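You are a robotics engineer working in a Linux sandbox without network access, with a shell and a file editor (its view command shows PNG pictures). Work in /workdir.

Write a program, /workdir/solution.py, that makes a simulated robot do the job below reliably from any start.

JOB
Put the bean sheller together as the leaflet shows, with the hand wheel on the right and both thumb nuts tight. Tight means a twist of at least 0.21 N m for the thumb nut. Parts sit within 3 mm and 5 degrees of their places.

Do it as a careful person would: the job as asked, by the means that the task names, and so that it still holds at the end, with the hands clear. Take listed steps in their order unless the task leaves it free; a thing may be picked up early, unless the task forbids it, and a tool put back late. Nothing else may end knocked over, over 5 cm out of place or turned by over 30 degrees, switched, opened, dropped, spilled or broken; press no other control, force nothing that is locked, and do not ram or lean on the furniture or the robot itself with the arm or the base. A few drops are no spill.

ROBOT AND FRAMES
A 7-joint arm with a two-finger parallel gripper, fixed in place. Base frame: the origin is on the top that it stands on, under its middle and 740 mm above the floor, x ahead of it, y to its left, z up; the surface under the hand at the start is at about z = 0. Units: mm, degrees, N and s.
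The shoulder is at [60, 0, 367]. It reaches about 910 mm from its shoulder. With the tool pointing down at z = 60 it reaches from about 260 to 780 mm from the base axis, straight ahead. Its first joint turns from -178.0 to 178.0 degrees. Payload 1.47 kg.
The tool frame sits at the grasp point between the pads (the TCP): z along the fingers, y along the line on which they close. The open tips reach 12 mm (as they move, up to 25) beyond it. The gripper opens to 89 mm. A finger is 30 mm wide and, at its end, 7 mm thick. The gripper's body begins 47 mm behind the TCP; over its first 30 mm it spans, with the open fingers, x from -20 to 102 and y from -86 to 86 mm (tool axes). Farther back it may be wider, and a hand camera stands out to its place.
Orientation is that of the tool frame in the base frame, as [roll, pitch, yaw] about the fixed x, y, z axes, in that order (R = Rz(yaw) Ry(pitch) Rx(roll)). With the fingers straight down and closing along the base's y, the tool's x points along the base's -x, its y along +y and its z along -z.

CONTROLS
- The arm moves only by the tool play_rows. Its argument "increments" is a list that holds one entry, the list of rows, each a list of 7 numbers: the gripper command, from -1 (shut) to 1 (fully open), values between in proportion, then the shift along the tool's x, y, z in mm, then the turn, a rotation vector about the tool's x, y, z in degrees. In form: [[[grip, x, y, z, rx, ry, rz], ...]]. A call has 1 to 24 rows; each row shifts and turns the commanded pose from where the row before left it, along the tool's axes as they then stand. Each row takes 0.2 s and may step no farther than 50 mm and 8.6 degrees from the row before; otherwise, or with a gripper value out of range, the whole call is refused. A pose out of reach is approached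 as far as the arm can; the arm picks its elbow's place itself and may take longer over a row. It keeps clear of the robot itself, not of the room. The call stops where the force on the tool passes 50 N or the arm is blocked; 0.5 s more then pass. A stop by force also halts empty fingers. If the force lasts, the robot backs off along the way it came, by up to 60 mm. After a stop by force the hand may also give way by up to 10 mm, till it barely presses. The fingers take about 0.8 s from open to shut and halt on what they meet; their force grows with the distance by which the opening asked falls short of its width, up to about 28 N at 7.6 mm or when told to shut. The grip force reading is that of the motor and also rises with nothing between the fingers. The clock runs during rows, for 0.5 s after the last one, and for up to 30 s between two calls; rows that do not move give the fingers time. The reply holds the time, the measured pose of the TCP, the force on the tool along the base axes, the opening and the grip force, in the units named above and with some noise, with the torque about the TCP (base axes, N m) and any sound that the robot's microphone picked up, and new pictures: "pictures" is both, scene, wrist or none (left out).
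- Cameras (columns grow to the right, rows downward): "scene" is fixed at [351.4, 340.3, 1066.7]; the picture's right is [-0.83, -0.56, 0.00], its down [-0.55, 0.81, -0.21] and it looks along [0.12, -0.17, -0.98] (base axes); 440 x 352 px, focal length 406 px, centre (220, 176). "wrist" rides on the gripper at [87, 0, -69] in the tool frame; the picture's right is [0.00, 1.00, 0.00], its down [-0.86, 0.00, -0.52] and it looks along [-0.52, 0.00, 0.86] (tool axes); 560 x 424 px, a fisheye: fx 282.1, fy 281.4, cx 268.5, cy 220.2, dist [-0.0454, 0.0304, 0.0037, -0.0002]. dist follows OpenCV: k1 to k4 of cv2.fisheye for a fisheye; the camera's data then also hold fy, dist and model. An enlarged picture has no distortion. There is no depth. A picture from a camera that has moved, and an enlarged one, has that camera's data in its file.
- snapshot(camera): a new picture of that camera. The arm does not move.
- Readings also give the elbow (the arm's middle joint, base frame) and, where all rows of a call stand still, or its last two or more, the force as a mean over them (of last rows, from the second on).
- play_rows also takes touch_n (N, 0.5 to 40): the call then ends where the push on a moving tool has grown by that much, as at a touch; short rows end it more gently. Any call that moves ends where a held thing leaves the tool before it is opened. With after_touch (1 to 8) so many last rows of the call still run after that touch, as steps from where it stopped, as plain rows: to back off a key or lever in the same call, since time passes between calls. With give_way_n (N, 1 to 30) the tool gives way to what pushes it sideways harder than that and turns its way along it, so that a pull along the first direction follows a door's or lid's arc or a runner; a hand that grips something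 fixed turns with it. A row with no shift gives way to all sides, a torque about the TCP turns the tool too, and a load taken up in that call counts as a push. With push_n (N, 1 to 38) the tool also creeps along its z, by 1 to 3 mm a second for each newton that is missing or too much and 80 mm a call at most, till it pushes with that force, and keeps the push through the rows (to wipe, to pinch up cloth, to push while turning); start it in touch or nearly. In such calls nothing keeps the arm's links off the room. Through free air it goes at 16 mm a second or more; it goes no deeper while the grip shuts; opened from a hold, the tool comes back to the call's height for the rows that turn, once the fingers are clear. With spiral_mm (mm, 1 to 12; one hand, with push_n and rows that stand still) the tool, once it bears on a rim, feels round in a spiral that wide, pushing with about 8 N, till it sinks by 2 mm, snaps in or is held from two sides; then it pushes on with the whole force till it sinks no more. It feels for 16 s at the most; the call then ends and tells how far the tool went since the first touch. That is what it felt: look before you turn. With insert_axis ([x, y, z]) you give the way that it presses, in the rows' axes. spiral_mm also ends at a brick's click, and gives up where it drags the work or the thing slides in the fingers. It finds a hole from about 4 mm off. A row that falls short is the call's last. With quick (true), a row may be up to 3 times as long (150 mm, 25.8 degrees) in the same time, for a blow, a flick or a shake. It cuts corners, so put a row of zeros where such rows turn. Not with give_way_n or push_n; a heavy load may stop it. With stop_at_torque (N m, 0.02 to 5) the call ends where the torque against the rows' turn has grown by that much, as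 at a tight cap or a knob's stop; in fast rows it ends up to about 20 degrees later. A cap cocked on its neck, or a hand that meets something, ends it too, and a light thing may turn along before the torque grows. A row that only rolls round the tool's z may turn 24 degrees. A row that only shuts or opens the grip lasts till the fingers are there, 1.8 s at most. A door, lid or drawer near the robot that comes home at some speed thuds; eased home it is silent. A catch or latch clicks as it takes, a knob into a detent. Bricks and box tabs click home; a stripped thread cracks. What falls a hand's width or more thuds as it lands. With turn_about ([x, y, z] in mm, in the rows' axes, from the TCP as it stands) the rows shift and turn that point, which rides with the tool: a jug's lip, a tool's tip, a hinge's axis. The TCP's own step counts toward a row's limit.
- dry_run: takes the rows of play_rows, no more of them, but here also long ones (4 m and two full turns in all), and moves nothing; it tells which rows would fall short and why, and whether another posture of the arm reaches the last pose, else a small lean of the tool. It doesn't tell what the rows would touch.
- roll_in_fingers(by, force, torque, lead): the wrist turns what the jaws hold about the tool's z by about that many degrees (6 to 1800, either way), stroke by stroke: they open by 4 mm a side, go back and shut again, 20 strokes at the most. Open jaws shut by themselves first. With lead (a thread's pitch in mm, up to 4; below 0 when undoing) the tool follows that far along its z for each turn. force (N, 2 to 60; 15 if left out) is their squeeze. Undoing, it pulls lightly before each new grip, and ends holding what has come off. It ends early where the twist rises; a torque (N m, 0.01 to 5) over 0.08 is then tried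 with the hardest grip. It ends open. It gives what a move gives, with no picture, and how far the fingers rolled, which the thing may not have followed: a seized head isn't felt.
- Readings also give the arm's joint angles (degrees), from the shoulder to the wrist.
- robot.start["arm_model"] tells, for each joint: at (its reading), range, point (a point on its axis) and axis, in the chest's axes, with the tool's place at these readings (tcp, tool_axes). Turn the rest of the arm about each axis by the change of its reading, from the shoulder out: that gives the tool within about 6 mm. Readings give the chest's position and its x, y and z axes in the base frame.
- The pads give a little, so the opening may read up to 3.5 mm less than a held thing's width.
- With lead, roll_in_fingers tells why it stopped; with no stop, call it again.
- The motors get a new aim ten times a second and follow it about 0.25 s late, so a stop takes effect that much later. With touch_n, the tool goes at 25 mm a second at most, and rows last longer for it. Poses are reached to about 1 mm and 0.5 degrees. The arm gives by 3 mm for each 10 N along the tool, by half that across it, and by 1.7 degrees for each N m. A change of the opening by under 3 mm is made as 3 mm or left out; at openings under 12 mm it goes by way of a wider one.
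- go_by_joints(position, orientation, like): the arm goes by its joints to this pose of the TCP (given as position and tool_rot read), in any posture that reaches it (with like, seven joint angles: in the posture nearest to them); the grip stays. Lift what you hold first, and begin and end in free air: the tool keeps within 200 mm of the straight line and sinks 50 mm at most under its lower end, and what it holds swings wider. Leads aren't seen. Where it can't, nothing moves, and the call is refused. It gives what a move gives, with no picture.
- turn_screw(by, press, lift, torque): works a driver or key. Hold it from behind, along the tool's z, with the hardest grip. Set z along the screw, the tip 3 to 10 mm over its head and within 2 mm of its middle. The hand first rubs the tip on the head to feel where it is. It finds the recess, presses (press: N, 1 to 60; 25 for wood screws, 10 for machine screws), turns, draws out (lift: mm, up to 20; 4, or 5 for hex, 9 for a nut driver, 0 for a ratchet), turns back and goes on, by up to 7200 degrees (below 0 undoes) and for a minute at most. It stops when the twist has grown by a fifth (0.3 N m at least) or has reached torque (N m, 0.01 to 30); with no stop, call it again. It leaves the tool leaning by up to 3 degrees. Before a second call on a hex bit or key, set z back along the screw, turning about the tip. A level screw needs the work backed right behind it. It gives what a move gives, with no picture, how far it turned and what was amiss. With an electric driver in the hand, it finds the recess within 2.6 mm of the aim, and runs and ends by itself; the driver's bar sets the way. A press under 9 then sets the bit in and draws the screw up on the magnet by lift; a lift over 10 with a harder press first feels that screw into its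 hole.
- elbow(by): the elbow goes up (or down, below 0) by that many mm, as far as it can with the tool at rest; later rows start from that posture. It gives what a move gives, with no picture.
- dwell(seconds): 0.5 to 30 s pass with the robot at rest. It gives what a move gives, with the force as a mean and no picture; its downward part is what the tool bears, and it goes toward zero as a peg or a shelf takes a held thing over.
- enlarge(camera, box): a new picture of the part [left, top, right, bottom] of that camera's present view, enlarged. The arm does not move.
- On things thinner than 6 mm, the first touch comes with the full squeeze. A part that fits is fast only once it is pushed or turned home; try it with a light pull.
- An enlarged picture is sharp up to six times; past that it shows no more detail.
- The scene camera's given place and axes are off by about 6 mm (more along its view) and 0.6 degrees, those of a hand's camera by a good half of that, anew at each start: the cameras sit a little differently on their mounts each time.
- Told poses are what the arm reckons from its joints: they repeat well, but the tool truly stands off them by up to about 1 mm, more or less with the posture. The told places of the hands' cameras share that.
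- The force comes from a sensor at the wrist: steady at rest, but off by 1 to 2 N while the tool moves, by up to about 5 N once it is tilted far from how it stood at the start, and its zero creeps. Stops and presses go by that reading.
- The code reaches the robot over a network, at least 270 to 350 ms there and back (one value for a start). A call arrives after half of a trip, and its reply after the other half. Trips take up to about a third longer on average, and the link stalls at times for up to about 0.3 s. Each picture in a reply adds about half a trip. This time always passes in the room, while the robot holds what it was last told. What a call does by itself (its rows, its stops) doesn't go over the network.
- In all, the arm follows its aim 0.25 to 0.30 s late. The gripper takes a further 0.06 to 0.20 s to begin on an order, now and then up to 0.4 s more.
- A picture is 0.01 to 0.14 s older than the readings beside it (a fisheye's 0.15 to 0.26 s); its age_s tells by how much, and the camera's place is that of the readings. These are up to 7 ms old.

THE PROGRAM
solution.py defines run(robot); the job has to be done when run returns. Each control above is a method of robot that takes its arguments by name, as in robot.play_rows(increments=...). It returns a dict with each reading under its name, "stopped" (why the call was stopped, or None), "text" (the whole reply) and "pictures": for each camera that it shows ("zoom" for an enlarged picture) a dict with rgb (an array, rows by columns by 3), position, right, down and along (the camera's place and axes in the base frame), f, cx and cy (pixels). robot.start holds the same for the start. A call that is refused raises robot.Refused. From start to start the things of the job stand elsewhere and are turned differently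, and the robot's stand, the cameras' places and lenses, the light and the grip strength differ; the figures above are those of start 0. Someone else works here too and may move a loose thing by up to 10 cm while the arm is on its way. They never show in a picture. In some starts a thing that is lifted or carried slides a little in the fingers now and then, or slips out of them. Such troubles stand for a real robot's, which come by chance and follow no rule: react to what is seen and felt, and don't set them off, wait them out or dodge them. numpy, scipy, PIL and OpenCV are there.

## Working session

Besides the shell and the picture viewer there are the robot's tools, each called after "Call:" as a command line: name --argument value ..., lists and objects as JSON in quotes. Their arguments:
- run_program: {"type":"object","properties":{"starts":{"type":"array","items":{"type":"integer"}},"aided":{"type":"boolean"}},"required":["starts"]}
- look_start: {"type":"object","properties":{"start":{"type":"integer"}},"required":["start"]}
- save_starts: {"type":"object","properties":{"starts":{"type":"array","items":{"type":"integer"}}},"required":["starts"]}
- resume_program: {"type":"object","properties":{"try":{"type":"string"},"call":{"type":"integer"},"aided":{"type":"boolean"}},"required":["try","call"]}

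Start 0 reads:
clock: 0.0
position: [324.7, -230.2, 323.8]
tool_rot: [-180.0, 0.0, -180.0]
force: [0.0, 0.0, 0.0]
moment: [0.0, 0.0, 0.0]
grip_width: 88.7
grip_force: 0.1
joint angles: [-53.1, -23.3, 10.9, 139.9, 4.8, 63.2, 134.7]
elbow: [27.0, 61.1, 656.9]
chest position: [0.1, 0.1, 366.9]
chest axes: [[1.0, 0.0, 0.0], [0.0, 1.0, 0.0], [0.0, 0.0, 1.0]]
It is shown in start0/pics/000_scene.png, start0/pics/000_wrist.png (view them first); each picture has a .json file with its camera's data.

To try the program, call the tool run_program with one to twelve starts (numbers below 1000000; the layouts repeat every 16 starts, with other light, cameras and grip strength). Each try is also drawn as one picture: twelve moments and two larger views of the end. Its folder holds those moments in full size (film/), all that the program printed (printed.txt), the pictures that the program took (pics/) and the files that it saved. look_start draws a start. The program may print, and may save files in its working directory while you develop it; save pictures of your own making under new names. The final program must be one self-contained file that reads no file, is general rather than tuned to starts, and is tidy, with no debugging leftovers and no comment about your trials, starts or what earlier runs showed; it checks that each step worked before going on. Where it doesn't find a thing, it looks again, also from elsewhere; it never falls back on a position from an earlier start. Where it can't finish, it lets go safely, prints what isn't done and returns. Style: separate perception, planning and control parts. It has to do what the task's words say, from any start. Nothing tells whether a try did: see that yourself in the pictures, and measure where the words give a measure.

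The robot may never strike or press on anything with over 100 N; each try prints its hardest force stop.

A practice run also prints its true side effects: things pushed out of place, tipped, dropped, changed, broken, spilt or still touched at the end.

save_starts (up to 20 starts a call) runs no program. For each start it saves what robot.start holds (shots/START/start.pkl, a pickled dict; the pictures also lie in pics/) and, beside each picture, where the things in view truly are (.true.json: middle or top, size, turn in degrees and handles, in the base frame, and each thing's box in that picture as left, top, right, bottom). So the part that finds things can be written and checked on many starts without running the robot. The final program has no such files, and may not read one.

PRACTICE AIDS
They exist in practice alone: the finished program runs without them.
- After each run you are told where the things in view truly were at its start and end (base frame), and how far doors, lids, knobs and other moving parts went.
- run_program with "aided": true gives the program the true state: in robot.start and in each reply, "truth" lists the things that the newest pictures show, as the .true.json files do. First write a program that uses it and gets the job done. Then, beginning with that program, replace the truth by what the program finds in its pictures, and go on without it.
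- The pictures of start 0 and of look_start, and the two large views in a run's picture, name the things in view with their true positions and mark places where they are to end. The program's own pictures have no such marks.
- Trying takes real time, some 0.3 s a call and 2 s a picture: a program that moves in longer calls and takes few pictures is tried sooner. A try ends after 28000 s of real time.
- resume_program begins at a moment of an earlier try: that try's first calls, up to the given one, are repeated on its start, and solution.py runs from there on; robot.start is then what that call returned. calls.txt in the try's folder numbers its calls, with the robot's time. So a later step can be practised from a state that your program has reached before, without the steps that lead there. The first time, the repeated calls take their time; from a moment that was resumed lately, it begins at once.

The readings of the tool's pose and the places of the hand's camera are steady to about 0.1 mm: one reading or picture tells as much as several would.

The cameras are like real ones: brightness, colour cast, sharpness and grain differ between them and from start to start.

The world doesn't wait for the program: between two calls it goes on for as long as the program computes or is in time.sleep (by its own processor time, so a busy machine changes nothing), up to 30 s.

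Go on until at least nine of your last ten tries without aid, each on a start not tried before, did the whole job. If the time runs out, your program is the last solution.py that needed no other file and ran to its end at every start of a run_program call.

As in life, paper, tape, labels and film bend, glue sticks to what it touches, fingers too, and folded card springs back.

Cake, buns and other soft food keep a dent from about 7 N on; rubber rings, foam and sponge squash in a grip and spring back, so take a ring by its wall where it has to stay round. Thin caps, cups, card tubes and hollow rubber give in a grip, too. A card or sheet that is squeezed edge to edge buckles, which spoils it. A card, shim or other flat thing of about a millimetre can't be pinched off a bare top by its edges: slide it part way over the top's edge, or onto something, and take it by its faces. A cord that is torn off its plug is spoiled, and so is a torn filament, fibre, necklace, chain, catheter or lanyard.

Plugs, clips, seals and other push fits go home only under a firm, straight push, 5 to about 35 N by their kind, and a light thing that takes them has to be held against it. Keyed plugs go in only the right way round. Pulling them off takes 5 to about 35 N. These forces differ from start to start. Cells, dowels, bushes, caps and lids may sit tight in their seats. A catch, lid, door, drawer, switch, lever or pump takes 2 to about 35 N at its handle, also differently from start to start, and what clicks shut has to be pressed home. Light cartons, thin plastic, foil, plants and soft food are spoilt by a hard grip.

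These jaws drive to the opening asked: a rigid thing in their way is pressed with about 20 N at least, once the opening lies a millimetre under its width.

```bash
cd /workdir; ls -laR . | head -50; cat start0/pics/*.json; nproc; free -g; python3 -V; pip list 2>/dev/null
```

```text
.:
total 16
drwxr-xr-x  4 agent agent 4096 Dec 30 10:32 .
drwxr-xr-x 22 root  root  4096 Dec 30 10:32 ..
drwxr-xr-x  2 agent agent 4096 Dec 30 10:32 pics
drwxr-xr-x  3 agent agent 4096 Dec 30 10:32 start0

./pics:
total 8
drwxr-xr-x 2 agent agent 4096 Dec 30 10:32 .
drwxr-xr-x 4 agent agent 4096 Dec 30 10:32 ..

./start0:
total 12
drwxr-xr-x 3 agent agent 4096 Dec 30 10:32 .
drwxr-xr-x 4 agent agent 4096 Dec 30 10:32 ..
drwxr-xr-x 2 agent agent 4096 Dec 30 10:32 pics

./start0/pics:
total 640
drwxr-xr-x 2 agent agent   4096 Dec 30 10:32 .
drwxr-xr-x 3 agent agent   4096 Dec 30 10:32 ..
-rw-r--r-- 1 agent agent    197 Jan  1  1970 000_scene.json
-rw-r--r-- 1 agent agent 278807 Jan  1  1970 000_scene.png
-rw-r--r-- 1 agent agent    271 Jan  1  1970 000_wrist.json
-rw-r--r-- 1 agent agent 355513 Jan  1  1970 000_wrist.png
{"position": [351.4, 340.3, 1066.7], "right": [-0.8273, -0.5618, 0.0], "down": [-0.5496, 0.8094, -0.2071], "along": [0.1163, -0.1713, -0.9783], "f": 406.2, "cx": 220.0, "cy": 176.0, "age_s": 0.072}{"position": [237.8, -230.9, 392.4], "right": [0.0006, 1.0, 0.0001], "down": [0.8551, -0.0006, 0.5185], "along": [0.5185, -0.0002, -0.8551], "f": 282.1, "cx": 268.5, "cy": 220.2, "fy": 281.4, "dist": [-0.0454, 0.0304, 0.0037, -0.0002], "model": "fisheye", "age_s": 0.225}2
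               total        used        free      shared  buff/cache   available
Mem:               3           0           3           0           0           3
Swap:              0           0           0
Python 3.13.15
```

View /workdir/start0/pics/000_scene.png

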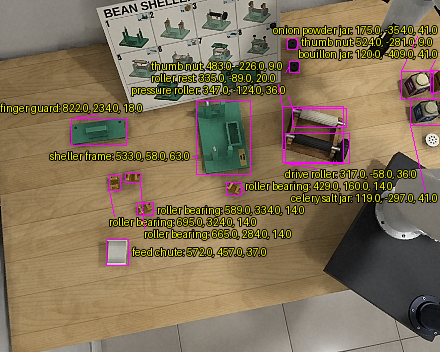

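View /workdir/start0/pics/000_wrist.png

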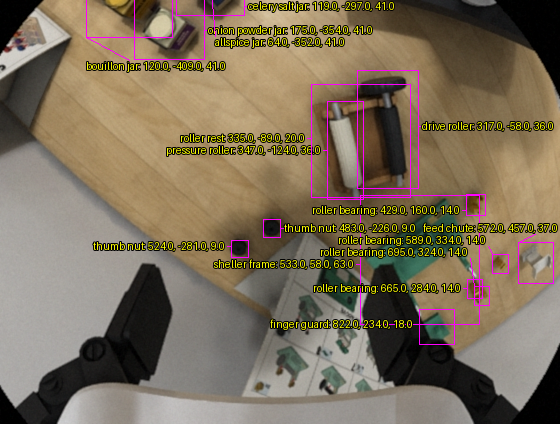

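Call:
save_starts --starts '[0,1,2,3,4,5,6,7,8,9,10,11,12,13,14,15]'

```text
shots/0: start.pkl, pics/000_scene.true.json, pics/000_wrist.true.json
shots/1: start.pkl, pics/000_scene.true.json, pics/000_wrist.true.json
shots/2: start.pkl, pics/000_scene.true.json, pics/000_wrist.true.json
shots/3: start.pkl, pics/000_scene.true.json, pics/000_wrist.true.json
shots/4: start.pkl, pics/000_scene.true.json, pics/000_wrist.true.json
shots/5: start.pkl, pics/000_scene.true.json, pics/000_wrist.true.json
shots/6: start.pkl, pics/000_scene.true.json, pics/000_wrist.true.json
shots/7: start.pkl, pics/000_scene.true.json, pics/000_wrist.true.json
shots/8: start.pkl, pics/000_scene.true.json, pics/000_wrist.true.json
shots/9: start.pkl, pics/000_scene.true.json, pics/000_wrist.true.json
shots/10: start.pkl, pics/000_scene.true.json, pics/000_wrist.true.json
shots/11: start.pkl, pics/000_scene.true.json, pics/000_wrist.true.json
shots/12: start.pkl, pics/000_scene.true.json, pics/000_wrist.true.json
shots/13: start.pkl, pics/000_scene.true.json, pics/000_wrist.true.json
shots/14: start.pkl, pics/000_scene.true.json, pics/000_wrist.true.json
shots/15: start.pkl, pics/000_scene.true.json, pics/000_wrist.true.json
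```

Call:
look_start --start 1

```text
clock: 0.0
position: [294.6, 435.3, 314.5]
tool_rot: [179.9, 0.0, -179.9]
force: [0.0, 0.0, 0.0]
moment: [0.0, 0.0, 0.0]
grip_width: 88.8
grip_force: 0.1
joint angles: [54.9, 5.3, 7.0, 112.7, -0.7, 61.9, -117.9]
elbow: [100.0, 68.0, 654.0]
chest position: [-0.1, -0.0, 367.1]
chest axes: [[1.0, 0.0004, 0.0], [-0.0004, 1.0, 0.0], [0.0, 0.0, 1.0]]
pictures: runs/002_start1/pics/000_scene.png, runs/002_start1/pics/000_wrist.png
```

```bash
cd /workdir; ls shots/0 shots/0/pics runs/*; cat shots/0/pics/000_scene.true.json; echo; python3 -c "
import pickle
d=pickle.load(open('shots/0/start.pkl','rb'))
for k,v in d.items():
    if k=='pictures':
        for c,p in v.items(): print(c,{a:(b if a!='rgb' else b.shape) for a,b in p.items()})
    else: print(k,repr(v))
import cv2,scipy,numpy,PIL
print(cv2.__version__,scipy.__version__,numpy.__version__,PIL.__version__)
"; which gcc g++ cc; python3 -c "import matplotlib" ; python3 -c "import torch"; python3 -c "import sklearn"; python3 -c "import numba"
```

```text
runs/002_start1:
pics

shots/0:
pics
start.pkl

shots/0/pics:
000_scene.json
000_scene.png
000_scene.true.json
000_wrist.json
000_wrist.png
000_wrist.true.json
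{"time_s": 0.0, "things": [{"name": "sheller frame", "centre": [533.0, 58.0, 63.0], "size": [190.0, 120.0, 125.0], "yaw": -47.0, "tilt": 0, "foot_top_z": [0.0, 125.0], "box": [196, 100, 250, 174]}, {"name": "roller bearing", "centre": [695.0, 324.0, 14.0], "size": [19.0, 34.0, 28.0], "yaw": 43.0, "tilt": 0, "foot_top_z": [0.0, 28.0], "box": [109, 175, 120, 190]}, {"name": "roller bearing", "centre": [589.0, 334.0, 14.0], "size": [19.0, 34.0, 28.0], "yaw": -30.0, "tilt": 0, "foot_top_z": [0.0, 28.0], "box": [137, 202, 153, 215]}, {"name": "roller bearing", "centre": [429.0, 160.0, 14.0], "size": [19.0, 34.0, 28.0], "yaw": 96.0, "tilt": 0, "foot_top_z": [0.0, 28.0], "box": [226, 182, 241, 195]}, {"name": "roller bearing", "centre": [665.0, 284.0, 14.0], "size": [19.0, 34.0, 28.0], "yaw": 123.0, "tilt": 0, "foot_top_z": [0.0, 28.0], "box": [125, 173, 140, 182]}, {"name": "drive roller", "centre": [317.0, -58.0, 36.0], "size": [160.0, 64.0, 64.0], "yaw": -162.0, "tilt": 7, "foot_top_z": [0.0, 72.0], "box": [285, 133, 349, 163]}, {"name": "pressure roller", "centre": [347.0, -124.0, 36.0], "size": [144.0, 27.0, 27.0], "yaw": -162.0, "tilt": 6, "foot_top_z": [21.0, 51.0], "box": [292, 108, 346, 127]}, {"name": "feed chute", "centre": [572.0, 457.0, 37.0], "size": [60.0, 44.0, 73.0], "yaw": 125.0, "tilt": 0, "foot_top_z": [0.0, 73.0], "box": [106, 239, 128, 265]}, {"name": "finger guard", "centre": [822.0, 234.0, 18.0], "size": [144.0, 55.0, 36.0], "yaw": -138.0, "tilt": 0, "foot_top_z": [0.0, 36.0], "box": [71, 118, 126, 145]}, {"name": "thumb nut", "centre": [524.0, -281.0, 9.0], "size": [28.0, 28.0, 18.0], "yaw": -11.0, "tilt": 0, "foot_top_z": [0.0, 18.0], "box": [287, 38, 297, 49]}, {"name": "thumb nut", "centre": [483.0, -226.0, 9.0], "size": [28.0, 28.0, 18.0], "yaw": -27.0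, "tilt": 0, "foot_top_z": [0.0, 18.0], "box": [289, 61, 299, 72]}, {"name": "roller rest", "centre": [335.0, -89.0, 20.0], "size": [140.0, 124.0, 39.0], "yaw": -162.0, "tilt": 0, "foot_top_z": [0.0, 39.0], "box": [282, 106, 343, 162]}, {"name": "onion powder jar", "centre": [175.0, -354.0, 41.0], "size": [44.0, 44.0, 82.0], "yaw": -128.0, "tilt": 0, "foot_top_z": [0.0, 82.0], "box": [401, 71, 433, 99]}, {"name": "celery salt jar", "centre": [119.0, -297.0, 41.0], "size": [44.0, 44.0, 82.0], "yaw": -138.0, "tilt": 0, "foot_top_z": [0.0, 82.0], "box": [410, 99, 440, 125]}, {"name": "bouillon jar", "centre": [120.0, -409.0, 41.0], "size": [44.0, 44.0, 82.0], "yaw": -133.0, "tilt": 0, "foot_top_z": [0.0, 82.0], "box": [430, 70, 440, 93]}, {"name": "allspice jar", "centre": [64.0, -352.0, 41.0], "size": [44.0, 44.0, 82.0], "yaw": -137.0, "tilt": 0, "foot_top_z": [0.0, 82.0]}]}
stopped None
text 'clock: 0.0\nposition: [324.7, -230.2, 323.8]\ntool_rot: [-180.0, 0.0, -180.0]\nforce: [0.0, 0.0, 0.0]\nmoment: [0.0, 0.0, 0.0]\ngrip_width: 88.7\ngrip_force: 0.1\njoint angles: [-53.1, -23.3, 10.9, 139.9, 4.8, 63.2, 134.7]\nelbow: [27.0, 61.1, 656.9]\nchest position: [0.1, 0.1, 366.9]\nchest axes: [[1.0, 0.0, 0.0], [0.0, 1.0, 0.0], [0.0, 0.0, 1.0]]'
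clock 0.0
position [324.7, -230.2, 323.8]
tool_rot [-180.0, 0.0, -180.0]
force [0.0, 0.0, 0.0]
moment [0.0, 0.0, 0.0]
grip_width 88.7
grip_force 0.1
joint angles [-53.1, -23.3, 10.9, 139.9, 4.8, 63.2, 134.7]
elbow [27.0, 61.1, 656.9]
chest position [0.1, 0.1, 366.9]
chest axes [[1.0, 0.0, 0.0], [0.0, 1.0, 0.0], [0.0, 0.0, 1.0]]
scene {'position': array([ 351.4,  340.3, 1066.7]), 'right': array([-0.8273, -0.5618,  0.    ]), 'down': array([-0.5496,  0.8094, -0.2071]), 'along': array([ 0.1163, -0.1713, -0.9783]), 'f': 406.2, 'cx': 220.0, 'cy': 176.0, 'age_s': 0.072, 'rgb': (352, 440, 3)}
wrist {'position': array([ 237.8, -230.9,  392.4]), 'right': array([6.e-04, 1.e+00, 1.e-04]), 'down': array([ 8.551e-01, -6.000e-04,  5.185e-01]), 'along': array([ 5.185e-01, -2.000e-04, -8.551e-01]), 'f': 282.1, 'cx': 268.5, 'cy': 220.2, 'fy': 281.4, 'dist': array([-0.0454,  0.0304,  0.0037, -0.0002]), 'model': 'fisheye', 'age_s': 0.225, 'rgb': (424, 560, 3)}
arm_model {'at': [-53.11, -23.3, 10.93, 139.85, 4.83, 63.15, 134.73], 'range': [[-175.0, 175.0], [-116.0, 118.0], [-175.0, 175.0], [-3.0, 181.0], [-175.0, 175.0], [-95.0, 178.0], [-175.0, 175.0]], 'point': [[60.0, 0.0, 0.0], [60.0, 0.0, 0.0], [-9.6, 92.7, 269.1], [26.8, 60.8, 289.5], [271.2, -176.3, 203.8], [271.2, -176.3, 203.8], [324.7, -230.3, 106.8]], 'axis': [[0.0, 0.0, 1.0], [0.7998, 0.6002, 0.0], [-0.2375, 0.3164, 0.9184], [0.6808, 0.7287, -0.075], [0.6283, -0.6335, -0.4516], [0.7101, 0.7042, 0.0001], [0.0001, 0.0, -1.0]], 'slides': [False, False, False, False, False, False, False], 'tcp': [324.7, -230.3, -43.0], 'tool_axes': [[-1.0, -0.0006, -0.0001], [-0.0006, 1.0, 0.0], [0.0001, 0.0, -1.0]]}
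4.12.0 1.16.1 2.3.5 12.3.0which: no gcc in (/usr/local/sbin:/usr/local/bin:/usr/sbin:/usr/bin:/sbin:/bin)
which: no g++ in (/usr/local/sbin:/usr/local/bin:/usr/sbin:/usr/bin:/sbin:/bin)
which: no cc in (/usr/local/sbin:/usr/local/bin:/usr/sbin:/usr/bin:/sbin:/bin)
Traceback (most recent call last):
  File "<string>", line 1, in <module>
    import matplotlib
ModuleNotFoundError: No module named 'matplotlib'
Traceback (most recent call last):
  File "<string>", line 1, in <module>
    import torch
ModuleNotFoundError: No module named 'torch'
Traceback (most recent call last):
  File "<string>", line 1, in <module>
    import sklearn
ModuleNotFoundError: No module named 'sklearn'
Traceback (most recent call last):
  File "<string>", line 1, in <module>
    import numba
ModuleNotFoundError: No module named 'numba'
```

```bash
cd /workdir; mkdir -p v; python3 -c "
from PIL import Image
for g in range(2):
    W=Image.new('RGB',(440*4,352*2))
    for i in range(8):
        W.paste(Image.open(f'shots/{g*8+i}/pics/000_scene.png'),((i%4)*440,(i//4)*352))
    W.save(f'v/all{g}.png')
"
```

```text
(no output)
```

View /workdir/v/all0.png

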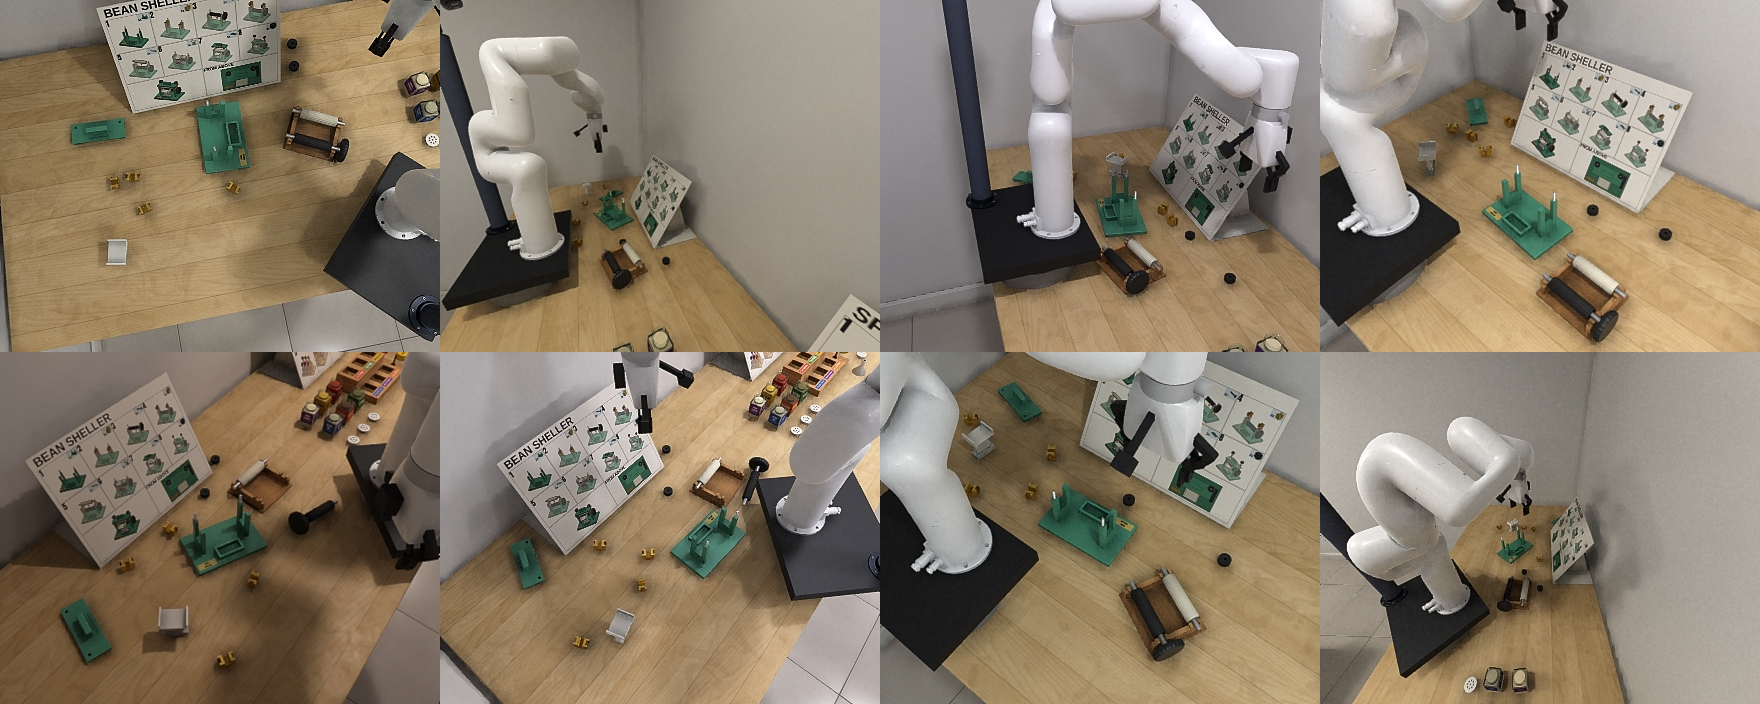

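View /workdir/v/all1.png

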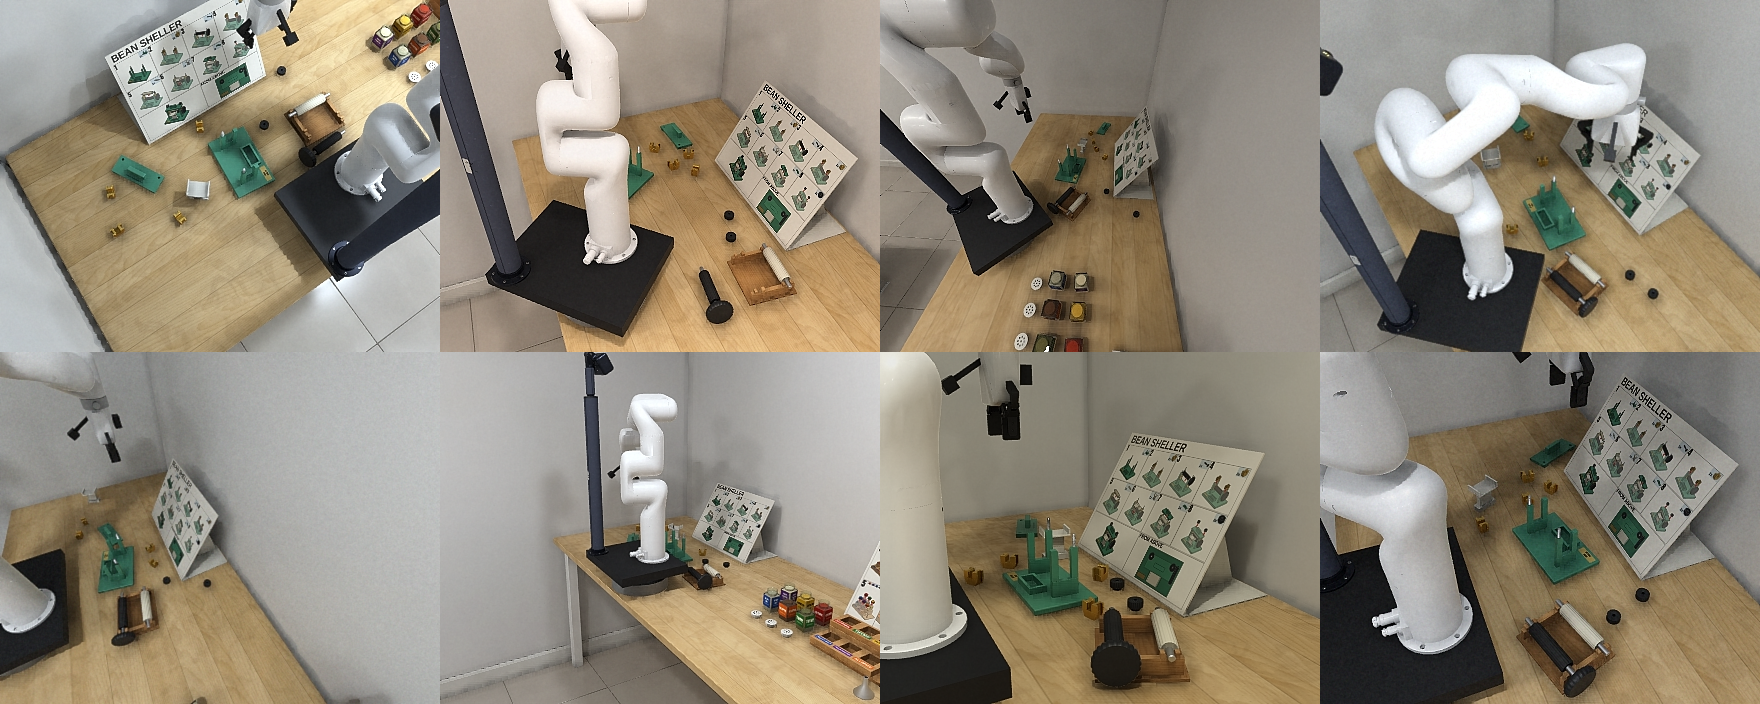

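```bash
cd /workdir; cat > lst.py <<'E'
import json,pickle,sys,numpy as np
for s in map(int,sys.argv[1:]):
    d=pickle.load(open(f'shots/{s}/start.pkl','rb'))
    T={}
    for c in('scene','wrist'):
        for t in json.load(open(f'shots/{s}/pics/000_{c}.true.json'))['things']:
            T[(t['name'],tuple(t['centre']))]=t
    print('==',s,d['position'],d['tool_rot'],d['joint angles'],'cam',d['pictures']['scene']['position'],d['pictures']['scene']['f'])
    o=[]
    for k,t in sorted(T.items()):
        if any(w in t['name'] for w in('jar','lid','spice','funnel')): continue
        c=t['centre']
        o.append(f"{t['name']}({c[0]:.0f},{c[1]:.0f},{c[2]:.0f} r{np.hypot(c[0],c[1]):.0f} y{t['yaw']:.0f} t{t['tilt']})")
    print('  ','; '.join(o))
E
python3 lst.py 0 1 2 3 4 5 6 7 8 9 10 11 12 13 14 15
```

```text
== 0 [324.7, -230.2, 323.8] [-180.0, 0.0, -180.0] [-53.1, -23.3, 10.9, 139.9, 4.8, 63.2, 134.7] cam [ 351.4  340.3 1066.7] 406.2
   drive roller(317,-58,36 r322 y-162 t7); feed chute(572,457,37 r732 y125 t0); finger guard(822,234,18 r855 y-138 t0); pressure roller(347,-124,36 r368 y-162 t6); roller bearing(429,160,14 r458 y96 t0); roller bearing(589,334,14 r677 y-30 t0); roller bearing(665,284,14 r723 y123 t0); roller bearing(695,324,14 r767 y43 t0); roller rest(335,-89,20 r347 y-162 t0); sheller frame(533,58,63 r536 y-47 t0); thumb nut(483,-226,9 r533 y-27 t0); thumb nut(524,-281,9 r595 y-11 t0)
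== 1 [294.6, 435.3, 314.5] [179.9, 0.0, -179.9] [54.9, 5.3, 7.0, 112.7, -0.7, 61.9, -117.9] cam [ 222.  -644.9  547.9] 197.7
   drive roller(266,-93,36 r282 y-78 t7); feed chute(212,584,37 r621 y102 t0); finger guard(344,484,18 r594 y31 t0); pressure roller(335,-70,36 r342 y-78 t6); roller bearing(147,248,14 r288 y61 t0); roller bearing(154,94,14 r180 y48 t0); roller bearing(192,432,14 r473 y-94 t0); roller bearing(328,618,14 r700 y-85 t0); sheller frame(316,246,63 r400 y-69 t0); sheller leaflet(526,169,133 r552 y-90 t0); thumb nut(323,34,9 r325 y-3 t0); thumb nut(446,-121,9 r462 y-17 t0)
== 2 [492.0, -194.3, 270.0] [-180.0, 0.2, -180.0] [-16.1, 4.4, -8.3, 121.7, 0.9, 53.9, 155.1] cam [-145.2 -973.6  812.1] 483.6
   drive roller(190,-127,36 r229 y-77 t7); feed chute(355,346,37 r496 y125 t0); finger guard(86,397,18 r406 y-38 t0); pressure roller(258,-103,36 r278 y-77 t6); roller bearing(204,363,14 r416 y-37 t0); roller bearing(408,93,14 r418 y-55 t0); roller bearing(409,32,14 r410 y-173 t0); roller rest(223,-111,20 r249 y-77 t0); sheller frame(279,112,63 r301 y-100 t0); sheller leaflet(567,133,133 r582 y-90 t0); thumb nut(426,-45,9 r428 y127 t0); thumb nut(437,-231,9 r494 y154 t0)
== 3 [529.3, 0.2, 341.7] [-180.0, 0.0, -180.0] [-82.9, 34.7, 98.2, 113.1, -35.6, 75.6, -152.9] cam [-170.  -619.2  736.9] 404.3
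   drive roller(183,-394,36 r434 y-94 t7); feed chute(263,148,37 r302 y51 t0); finger guard(530,258,18 r589 y53 t0); pressure roller(255,-391,36 r467 y-94 t6); roller bearing(401,79,14 r409 y-133 t0); roller bearing(412,235,14 r474 y-138 t0); roller bearing(424,163,14 r454 y-177 t0); roller bearing(548,129,14 r563 y-4 t0); sheller frame(289,-175,63 r338 y-96 t0); sheller leaflet(576,-150,133 r595 y-90 t0); thumb nut(413,-275,9 r496 y-123 t0); thumb nut(459,-442,9 r637 y2 t0)
== 4 [263.7, 328.6, 319.1] [-180.0, 0.0, 180.0] [49.7, -15.5, 7.9, 134.2, 2.4, 61.2, -123.8] cam [602.8 701.1 882.3] 425.3
   drive roller(251,23,22 r252 y31 t14); feed chute(642,297,37 r707 y175 t0); finger guard(836,271,18 r879 y-62 t0); pressure roller(404,-124,36 r423 y-138 t6); roller bearing(453,200,14 r495 y-29 t0); roller bearing(543,381,14 r663 y-77 t0); roller bearing(636,26,14 r637 y-126 t0); roller bearing(745,120,14 r755 y107 t0); sheller frame(507,80,63 r513 y-160 t0); thumb nut(491,-218,9 r537 y114 t0); thumb nut(535,-90,9 r543 y-165 t0)
== 5 [446.4, -161.0, 335.4] [180.0, 0.0, 179.9] [-58.4, -12.0, 33.5, 126.2, 7.4, 64.1, 151.4] cam [480.8 494.2 909.2] 371.8
   drive roller(127,-178,21 r219 y-119 t8); feed chute(543,226,37 r588 y62 t0); finger guard(788,12,18 r788 y110 t0); pressure roller(252,-222,36 r336 y-130 t6); roller bearing(461,26,14 r462 y88 t0); roller bearing(486,114,14 r499 y5 t0); roller bearing(591,-17,14 r591 y82 t0); roller bearing(640,245,14 r685 y71 t0); roller rest(225,-199,20 r300 y-130 t0); sheller frame(291,4,63 r291 y41 t0); sheller leaflet(600,-215,133 r637 y-137 t0); thumb nut(367,-357,9 r512 y8 t0); thumb nut(382,-184,9 r424 y52 t0)
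== 6 [286.4, -277.4, 331.5] [179.9, 0.0, -179.9] [-56.6, -21.7, 5.1, 137.6, 2.2, 64.2, 127.1] cam [-130.2 -488.8  877.6] 458.7
   drive roller(185,-364,36 r408 y-118 t7); feed chute(307,211,37 r373 y-5 t0); finger guard(489,257,18 r552 y73 t0); pressure roller(252,-391,36 r465 y-118 t6); roller bearing(200,139,14 r244 y-155 t0); roller bearing(279,25,14 r280 y108 t0); roller bearing(359,305,14 r471 y40 t0); roller bearing(396,64,14 r401 y-57 t0); roller rest(220,-374,20 r434 y-118 t0); sheller frame(289,-132,63 r318 y93 t0); sheller leaflet(565,-175,133 r591 y-89 t0); thumb nut(393,-417,9 r573 y-147 t0); thumb nut(398,-166,9 r431 y46 t0)
== 7 [457.4, 70.5, 311.6] [-179.8, 0.0, -180.0] [89.0, -37.4, -67.7, 129.5, -36.6, 71.0, -140.0] cam [  53.3 -496.6  706.6] 169.8
   drive roller(253,-77,36 r264 y-138 t7); feed chute(564,315,37 r646 y-179 t0); finger guard(880,162,18 r895 y175 t0); pressure roller(308,-125,36 r332 y-138 t6); roller bearing(498,-19,14 r498 y-123 t0); roller bearing(502,392,14 r637 y90 t0); roller bearing(624,275,14 r682 y57 t0); roller bearing(653,212,14 r687 y165 t0); roller rest(283,-98,20 r299 y-138 t0); sheller frame(451,140,63 r472 y8 t0); sheller leaflet(657,-90,133 r663 y-135 t0); thumb nut(375,-152,9 r405 y-75 t0); thumb nut(382,-27,9 r383 y-100 t0)
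== 8 [460.9, 39.5, 277.0] [180.0, -0.1, 180.0] [84.3, -33.4, -71.6, 133.4, -35.7, 63.5, -146.2] cam [-102.1  554.4 1313.7] 483.6
   drive roller(190,-13,22 r190 y94 t34); feed chute(268,373,37 r459 y-129 t0); finger guard(417,484,18 r639 y-151 t0); pressure roller(314,-46,36 r317 y-93 t6); roller bearing(238,453,14 r512 y98 t0); roller bearing(303,613,14 r684 y-179 t0); roller bearing(408,576,14 r706 y69 t0); roller bearing(440,259,14 r511 y-116 t0); roller rest(278,-45,20 r282 y-93 t0); sheller frame(286,217,63 r359 y-6 t0); sheller leaflet(576,200,133 r610 y-90 t0); thumb nut(343,95,9 r356 y-128 t0); thumb nut(464,-57,9 r467 y-95 t0)
== 9 [450.9, 286.2, 291.0] [-179.9, 0.1, -179.9] [19.7, 5.1, 17.0, 117.3, -1.9, 57.9, -142.5] cam [-630.4 -439.9  956.4] 483.6
   drive roller(86,-246,21 r261 y-144 t8); feed chute(480,246,37 r539 y115 t0); finger guard(674,83,18 r679 y48 t0); pressure roller(211,-372,36 r428 y-140 t6); roller bearing(508,-50,14 r510 y94 t0); roller bearing(509,25,14 r510 y-134 t0); roller bearing(571,118,14 r583 y-168 t0); roller bearing(581,1,14 r581 y20 t0); sheller frame(363,138,63 r388 y171 t0); thumb nut(280,-237,9 r367 y-39 t0); thumb nut(359,-207,9 r414 y-8 t0)
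== 10 [306.5, 352.1, 263.1] [180.0, 0.0, 180.0] [48.0, -2.9, 6.9, 131.4, 0.4, 51.5, -125.4] cam [  52.6 -497.   705.8] 178.8
   drive roller(251,-24,36 r252 y-165 t7); feed chute(545,218,37 r587 y35 t0); finger guard(800,311,18 r858 y27 t0); pressure roller(278,-92,36 r293 y-165 t6); roller bearing(596,74,14 r601 y104 t0); roller bearing(641,236,14 r683 y147 t0); roller bearing(689,320,14 r760 y105 t0); sheller frame(396,130,63 r417 y36 t0); thumb nut(435,-114,9 r450 y-145 t0); thumb nut(449,-294,9 r537 y-15 t0)
== 11 [305.3, -254.7, 356.2] [-180.0, 0.0, 179.9] [-51.4, -23.7, 4.7, 135.1, 2.0, 68.5, 132.2] cam [-477.2 -262.1 1209.7] 483.6
   drive roller(90,-204,36 r223 y-124 t7); feed chute(474,123,37 r490 y115 t0); finger guard(698,117,18 r708 y-129 t0); pressure roller(154,-237,36 r283 y-124 t6); roller bearing(238,127,14 r270 y-165 t0); roller bearing(246,-9,14 r246 y15 t0); roller bearing(518,-37,14 r519 y-159 t0); roller bearing(620,33,14 r621 y-177 t0); roller rest(124,-217,20 r250 y-124 t0); sheller frame(316,-117,63 r337 y-142 t0); sheller leaflet(530,-292,133 r605 y-135 t0); thumb nut(135,-426,9 r447 y-176 t0); thumb nut(176,-360,9 r401 y177 t0)
== 12 [416.9, 333.7, 348.7] [-180.0, 0.0, -179.9] [36.2, 2.8, 7.0, 110.0, -0.4, 67.1, -136.7] cam [ 402.  -496.4  706. ] 216.2
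   drive roller(274,-101,36 r292 y-99 t7); feed chute(256,608,37 r660 y162 t0); finger guard(290,316,18 r429 y-75 t0); pressure roller(347,-104,36 r362 y-99 t6); roller bearing(173,362,14 r401 y-12 t0); roller bearing(200,449,14 r492 y9 t0); roller bearing(415,65,14 r420 y-150 t0); roller bearing(425,145,14 r449 y-71 t0); sheller frame(287,116,63 r310 y-102 t0); sheller leaflet(583,155,133 r603 y-91 t0); thumb nut(435,-30,9 r436 y56 t0); thumb nut(561,-110,9 r572 y-62 t0)
== 13 [178.0, 433.5, 273.3] [179.9, 0.0, 180.0] [68.5, -0.3, 6.3, 126.6, 0.0, 53.6, -105.2] cam [ -792.6 -1558.4   797. ] 483.6
   drive roller(198,-102,36 r223 y-97 t7); feed chute(407,397,37 r569 y-62 t0); finger guard(206,473,18 r516 y59 t0); pressure roller(270,-103,36 r289 y-97 t6); roller bearing(307,612,14 r685 y151 t0); roller bearing(349,466,14 r582 y-72 t0); roller bearing(394,140,14 r418 y54 t0); roller bearing(432,531,14 r685 y-54 t0); sheller frame(271,201,63 r337 y-99 t0); thumb nut(346,49,9 r349 y27 t0); thumb nut(402,-28,9 r403 y70 t0)
== 14 [282.9, 351.0, 291.0] [-179.9, 0.0, -179.9] [51.6, -7.7, 5.8, 131.6, 0.9, 56.2, -123.3] cam [  20.5 -546.5  376.1] 483.6
   drive roller(320,-13,36 r320 y-117 t7); feed chute(403,409,37 r574 y-7 t0); finger guard(421,654,18 r778 y70 t0); pressure roller(388,-38,36 r390 y-117 t6); roller bearing(208,350,14 r407 y-147 t0); roller bearing(296,404,14 r501 y49 t0); roller bearing(351,115,14 r369 y-163 t0); roller bearing(437,254,14 r505 y126 t0); sheller frame(322,250,63 r408 y-90 t0); sheller leaflet(576,250,133 r628 y-90 t0); thumb nut(428,106,9 r441 y148 t0); thumb nut(443,197,9 r485 y114 t0)
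== 15 [395.2, 241.3, 348.1] [-180.0, 0.0, 180.0] [43.7, -11.7, -7.4, 125.8, -1.6, 65.8, -142.9] cam [  73.7 -445.3  703.9] 421.7
   drive roller(240,-86,36 r255 y-74 t7); feed chute(242,374,37 r445 y-154 t0); finger guard(494,530,18 r725 y-153 t0); pressure roller(307,-59,36 r313 y-74 t6); roller bearing(214,292,14 r362 y7 t0); roller bearing(346,340,14 r485 y-174 t0); roller bearing(380,437,14 r579 y85 t0); roller bearing(421,370,14 r560 y26 t0); sheller frame(350,175,63 r391 y99 t0); sheller leaflet(582,227,133 r625 y-90 t0); thumb nut(383,-49,9 r386 y175 t0); thumb nut(464,-22,9 r465 y-175 t0)
```

```bash
cd /workdir; cat > solution.py <<'E'
import numpy as np, pickle
from PIL import Image
def run(robot):
    r=robot.enlarge(camera='scene',box=[185,35,380,215])
    print(r['text']); z=r['pictures']['zoom']; print({k:(v if k!='rgb' else v.shape) for k,v in z.items()})
    for (a,b) in [(195,50),(260,65),(310,80),(185,100),(240,115),(295,130),(190,140),(250,150)]:
        r=robot.enlarge(camera='scene',box=[a,b,a+70,b+56])
    z=r['pictures']['zoom']; print({k:(v if k!='rgb' else v.shape) for k,v in z.items()})
    r=robot.enlarge(camera='wrist',box=[200,150,340,290])
    z=r['pictures']['zoom']; print({k:(v if k!='rgb' else v.shape) for k,v in z.items()})
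    r=robot.snapshot(camera='wrist')
    print(r['text'])
    print(r.keys())
    print([a for a in dir(robot) if not a.startswith('_')])
E
```

```text
(no output)
```

Call:
run_program --starts '[3]'

```text
start 3: the program ran to its end; ended at 6 s after 11 calls; force stops 0; side effects: none; picture: runs/003_start3/film.png
truly, at the start (base frame, mm): sheller frame middle [289.0, -175.0, 63.0], turned -96.0 degrees; roller bearing middle [548.0, 129.0, 14.0], turned -4.0 degrees; roller bearing middle [401.0, 79.0, 14.0], turned -133.0 degrees; roller bearing middle [412.0, 235.0, 14.0], turned -138.0 degrees; roller bearing middle [424.0, 163.0, 14.0], turned -177.0 degrees; drive roller middle [183.0, -394.0, 36.0], turned -94.0 degrees; pressure roller middle [255.0, -391.0, 36.0], turned -94.0 degrees; feed chute middle [263.0, 148.0, 37.0], turned 51.0 degrees; finger guard middle [530.0, 258.0, 18.0], turned 53.0 degrees; thumb nut middle [413.0, -275.0, 9.0], turned -123.0 degrees; thumb nut middle [459.0, -442.0, 9.0], turned 2.0 degrees; sheller leaflet middle [576.0, -150.0, 133.0], turned -90.0 degrees
truly, at the end (base frame, mm): sheller frame middle [289.0, -175.0, 63.0], turned -96.0 degrees; roller bearing middle [548.0, 129.0, 14.0], turned -4.0 degrees; roller bearing middle [401.0, 79.0, 14.0], turned -133.0 degrees; roller bearing middle [412.0, 235.0, 14.0], turned -138.0 degrees; roller bearing middle [424.0, 163.0, 14.0], turned -177.0 degrees; drive roller middle [183.0, -394.0, 36.0], turned -94.0 degrees; pressure roller middle [255.0, -391.0, 36.0], turned -94.0 degrees; feed chute middle [263.0, 148.0, 37.0], turned 51.0 degrees; finger guard middle [530.0, 258.0, 18.0], turned 53.0 degrees; thumb nut middle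 [413.0, -275.0, 9.0], turned -123.0 degrees; thumb nut middle [459.0, -442.0, 9.0], turned 2.0 degrees; sheller leaflet middle [576.0, -150.0, 133.0], turned -90.0 degrees
1.96 times; it has an f, cx and cy of its own
{'position': array([-170. , -619.2,  736.9]), 'right': array([ 0.6573, -0.7536,  0.    ]), 'down': array([-0.5067, -0.4419, -0.7402]), 'along': array([ 0.5578,  0.4866, -0.6724]), 'f': 790.6, 'cx': 97.8, 'cy': 275.7, 'age_s': 0.042, 'rgb': (352, 440, 3)}
{'position': array([-170. , -619.2,  736.9]), 'right': array([ 0.6573, -0.7536,  0.    ]), 'down': array([-0.5067, -0.4419, -0.7402]), 'along': array([ 0.5578,  0.4866, -0.6724]), 'f': 2541.2, 'cx': -188.6, 'cy': 163.4, 'age_s': 0.03, 'rgb': (352, 440, 3)}
{'position': array([ 4.419e+02, -3.000e-01,  4.099e+02]), 'right': array([-3.e-04,  1.e+00, -1.e-04]), 'down': array([8.555e-01, 3.000e-04, 5.178e-01]), 'along': array([ 5.178e-01,  1.000e-04, -8.555e-01]), 'f': 1071.5, 'cx': 273.5, 'cy': 280.5, 'age_s': 0.206, 'rgb': (560, 560, 3)}
taken
dict_keys(['stopped', 'text', 'taken', 'pictures'])
['Refused', 'start']
```

```bash
cd /workdir; ls runs/003_start3 runs/003_start3/*; cat runs/003_start3/calls.txt; cat runs/003_start3/printed.txt; python3 -c "
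from PIL import Image
import glob
f=sorted(glob.glob('runs/003_start3/pics/*zoom*.png'))
W=Image.new('RGB',(440*3,352*3))
for i,p in enumerate(f[:9]): W.paste(Image.open(p),((i%3)*440,(i//3)*352))
W.save('v/a.png')
"
```

```text
runs/003_start3/calls.txt
runs/003_start3/film.png
runs/003_start3/printed.txt
runs/003_start3/solution.py

runs/003_start3:
calls.txt
film
film.png
pics
printed.txt
solution.py

runs/003_start3/film:
00_0s.png
01_0s.png
02_0s.png
03_5s.png
04_5s.png
05_5s.png
06_5s.png
07_5s.png
08_5s.png
09_6s.png
10_6s.png
11_6s.png

runs/003_start3/pics:
000_scene.json
000_scene.png
000_wrist.json
000_wrist.png
001_zoom.json
001_zoom.png
002_zoom.json
002_zoom.png
003_zoom.json
003_zoom.png
004_zoom.json
004_zoom.png
005_zoom.json
005_zoom.png
006_zoom.json
006_zoom.png
007_zoom.json
007_zoom.png
008_zoom.json
008_zoom.png
009_zoom.json
009_zoom.png
010_zoom.json
010_zoom.png
011_wrist.json
011_wrist.png
1 0.2 s enlarge
2 0.7 s enlarge
3 1.2 s enlarge
4 1.8 s enlarge
5 2.3 s enlarge
6 2.8 s enlarge
7 3.3 s enlarge
8 3.8 s enlarge
9 4.3 s enlarge
10 4.8 s enlarge
11 5.4 s snapshot
1.96 times; it has an f, cx and cy of its own
{'position': array([-170. , -619.2,  736.9]), 'right': array([ 0.6573, -0.7536,  0.    ]), 'down': array([-0.5067, -0.4419, -0.7402]), 'along': array([ 0.5578,  0.4866, -0.6724]), 'f': 790.6, 'cx': 97.8, 'cy': 275.7, 'age_s': 0.042, 'rgb': (352, 440, 3)}
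{'position': array([-170. , -619.2,  736.9]), 'right': array([ 0.6573, -0.7536,  0.    ]), 'down': array([-0.5067, -0.4419, -0.7402]), 'along': array([ 0.5578,  0.4866, -0.6724]), 'f': 2541.2, 'cx': -188.6, 'cy': 163.4, 'age_s': 0.03, 'rgb': (352, 440, 3)}
{'position': array([ 4.419e+02, -3.000e-01,  4.099e+02]), 'right': array([-3.e-04,  1.e+00, -1.e-04]), 'down': array([8.555e-01, 3.000e-04, 5.178e-01]), 'along': array([ 5.178e-01,  1.000e-04, -8.555e-01]), 'f': 1071.5, 'cx': 273.5, 'cy': 280.5, 'age_s': 0.206, 'rgb': (560, 560, 3)}
taken
dict_keys(['stopped', 'text', 'taken', 'pictures'])
['Refused', 'start']
```

View /workdir/v/a.png

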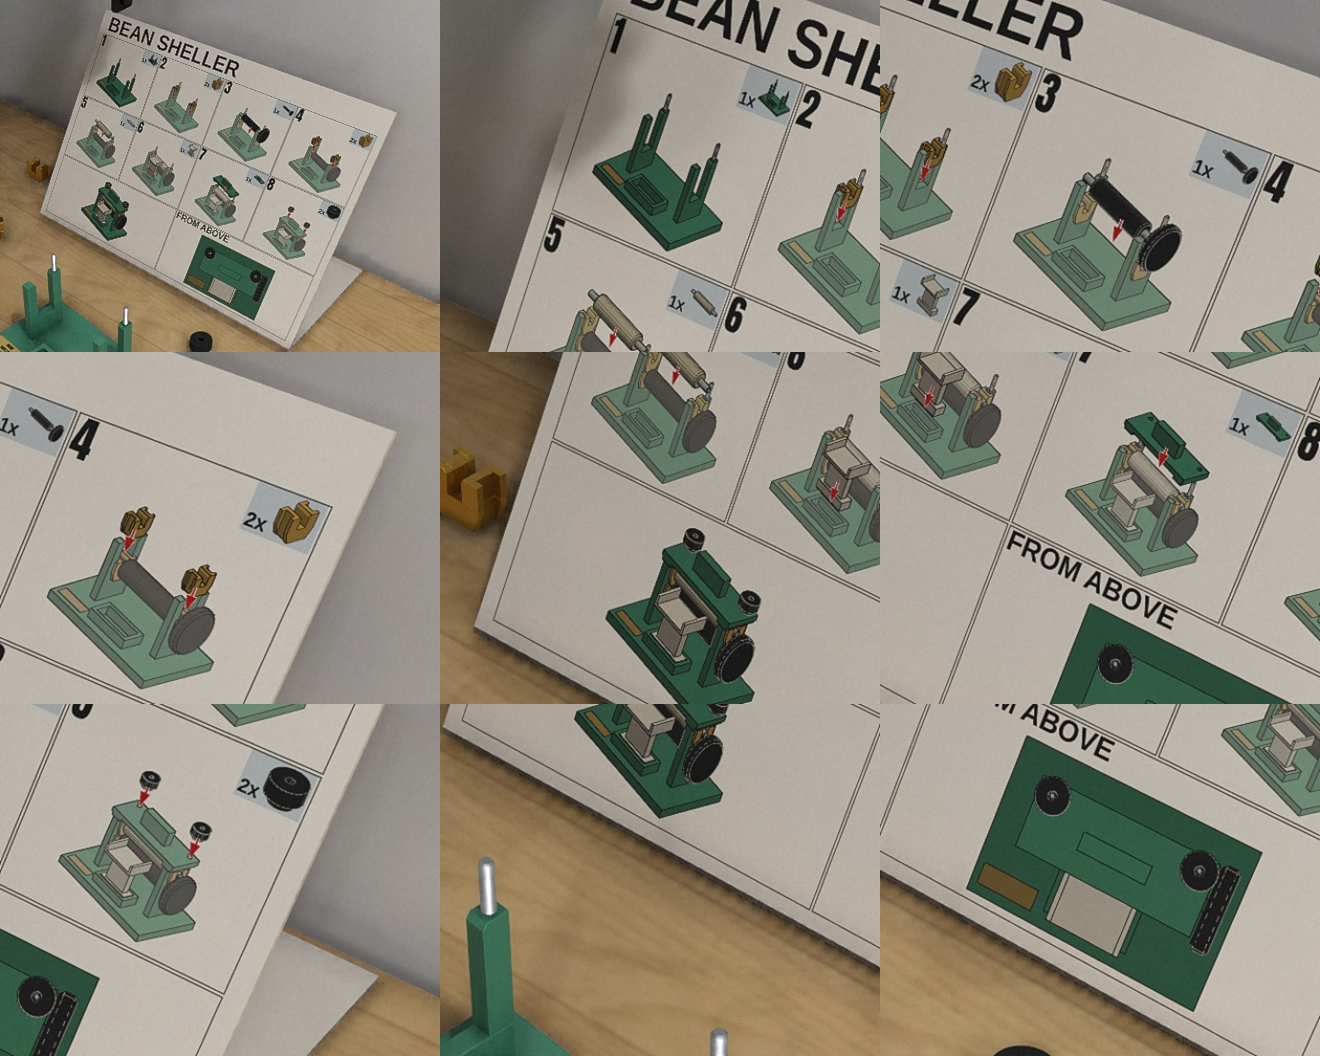

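```bash
cd /workdir; mkdir -p dev; cat > dev/base.py <<'E'
import numpy as np, pickle, cv2
from scipy.spatial.transform import Rotation as Rot
def rpy(a): return Rot.from_euler('xyz',a,degrees=True).as_matrix()
def Rz(a): return Rot.from_euler('z',a,degrees=True).as_matrix()
def Ry(a): return Rot.from_euler('y',a,degrees=True).as_matrix()
def Rx(a): return Rot.from_euler('x',a,degrees=True).as_matrix()
DOWN=np.diag([-1.,1,-1])
def down(yaw,pitch=0): return Rz(yaw)@DOWN@Ry(pitch)
class A:
    def __init__(s,robot):
        s.r=robot; s.g=1.0; s.take(robot.start); s.shots=[]
    def take(s,r):
        if 'position' in r:
            s.p=np.array(r['position'],float); s.R=rpy(r['tool_rot']); s.last=r
        return r
    def rows(s,p,R,p0=None,R0=None,step=45,ang=8,g=None):
        p0=s.p if p0 is None else p0; R0=s.R if R0 is None else R0
        g=s.g if g is None else g
        rv=Rot.from_matrix(R0.T@R).as_rotvec(degrees=True); d=np.array(p)-p0
        n=max(1,int(np.ceil(max(np.linalg.norm(d)/step,np.linalg.norm(rv)/ang))))
        out=[]
        for i in range(n):
            Ri=R0@Rot.from_rotvec(rv*i/n,degrees=True).as_matrix()
            out.append([g]+list(map(float,Ri.T@d/n))+list(map(float,rv/n)))
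        return out
    def play(s,rows,**k):
        for i in range(0,len(rows),24):
            r=s.take(s.r.play_rows(increments=[rows[i:i+24]],**k))
            if r['stopped']: print('STOP',r['text']); break
        return r
    def go(s,p,R=None,step=45,ang=8,**k):
        R=s.R if R is None else R
        r=s.play(s.rows(p,R,step=step,ang=ang),**k)
        return r
    def err(s,p,R):
        return np.round(s.p-p,2),np.round(Rot.from_matrix(s.R@R.T).as_rotvec(degrees=True),2)
    def grip(s,g,n=1,**k):
        s.g=g; return s.play([[g,0,0,0,0,0,0]]*n,**k)
    def look(s,tgt,yaw,elev,dist):
        """camera axis through tgt, heading yaw, looking down by elev"""
        R=down(yaw,0)
        a0=90-np.degrees(np.arctan2(.5185,.855))
        R=Rz(yaw)@Ry(elev-a0)@DOWN
        al=R@np.array([-.5185,0,.855]); c=np.array(tgt)-al*dist
        p=c-R@np.array([87,0,-69.])
        return p,R
    def proj(s,P):
        c=s.p+s.R@np.array([87,0,-69.]); M=s.R@np.array([[0,1,0],[-.855,0,-.5185],[-.5185,0,.855]]).T
        v=M.T@(np.array(P)-c); th=np.arctan2(np.hypot(v[0],v[1]),v[2]); k=th*(1-.0454*th**2+.0304*th**4)/max(np.hypot(v[0],v[1]),1e-9)
        return np.array([268.5+282*k*v[0],220+282*k*v[1]]),np.linalg.norm(v)
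    def zoom(s,P,size,name=None):
        u,d=s.proj(P); h=max(size/d*282/2,30)
        r=s.r.enlarge(camera='wrist',box=[int(max(0,u[0]-h)),int(max(0,u[1]-h)),int(min(560,u[0]+h)),int(min(424,u[1]+h))])
        z=r['pictures']['zoom']; s.shots.append(dict(z,name=name,p=s.p.copy(),R=s.R.copy())); return z
    def snap(s,name=None):
        z=s.r.snapshot(camera='wrist')['pictures']['wrist']; s.shots.append(dict(z,name=name,p=s.p.copy(),R=s.R.copy())); return z
    def save(s): pickle.dump(s.shots,open('shots.pkl','wb'))
E
cat > dev/e1.py <<'E'
def run(robot):
    a=A(robot)
    print(robot.start['truth'])
    def view(t,yaw,el,d,size,name):
        p,R=a.look(t,yaw,el,d); r=a.go(p,R); print(name,np.round(p),a.err(p,R),r['joint angles'],r['clock'])
        return a.zoom(t,size,name)
    # leaflet
    view([560,-150,150],0,35,260,330,'leaf')
    for j,z in enumerate([(215,578),(140,560),(55,540)]):
        for y in (-45,-115,-185,-255):
            a.zoom([z[1],y,z[0]],100,'leaf')
    a.go(a.p+[0,0,100])
    F=[289,-175,60]
    view(F,-6,80,300,230,'frame')
    view(F,-6,50,280,230,'frame')
    view(F,-50,50,280,230,'frame')
    view(F,-96,50,280,230,'frame')
    a.go(a.p+[0,0,100])
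    B=[401,79,14]
    view(B,-43,80,170,56,'bear')
    view(B,-43,45,190,56,'bear')
    view(B,0,45,190,56,'bear')
    view(B,47,45,190,56,'bear')
    a.go(a.p+[0,0,100])
    C=[263,148,37]
    view(C,51,85,220,110,'chute')
    view(C,51,45,240,110,'chute')
    view(C,0,45,240,110,'chute')
    view(C,-39,45,240,110,'chute')
    a.go(a.p+[0,0,100])
    G=[530,258,18]
    view(G,53,80,220,170,'guard')
    view(G,-37,80,220,170,'guard')
    view(G,-37,45,240,170,'guard')
    a.go(a.p+[0,0,200])
    a.save()
E
cat dev/base.py dev/e1.py > solution.py
```

```text
(no output)
```

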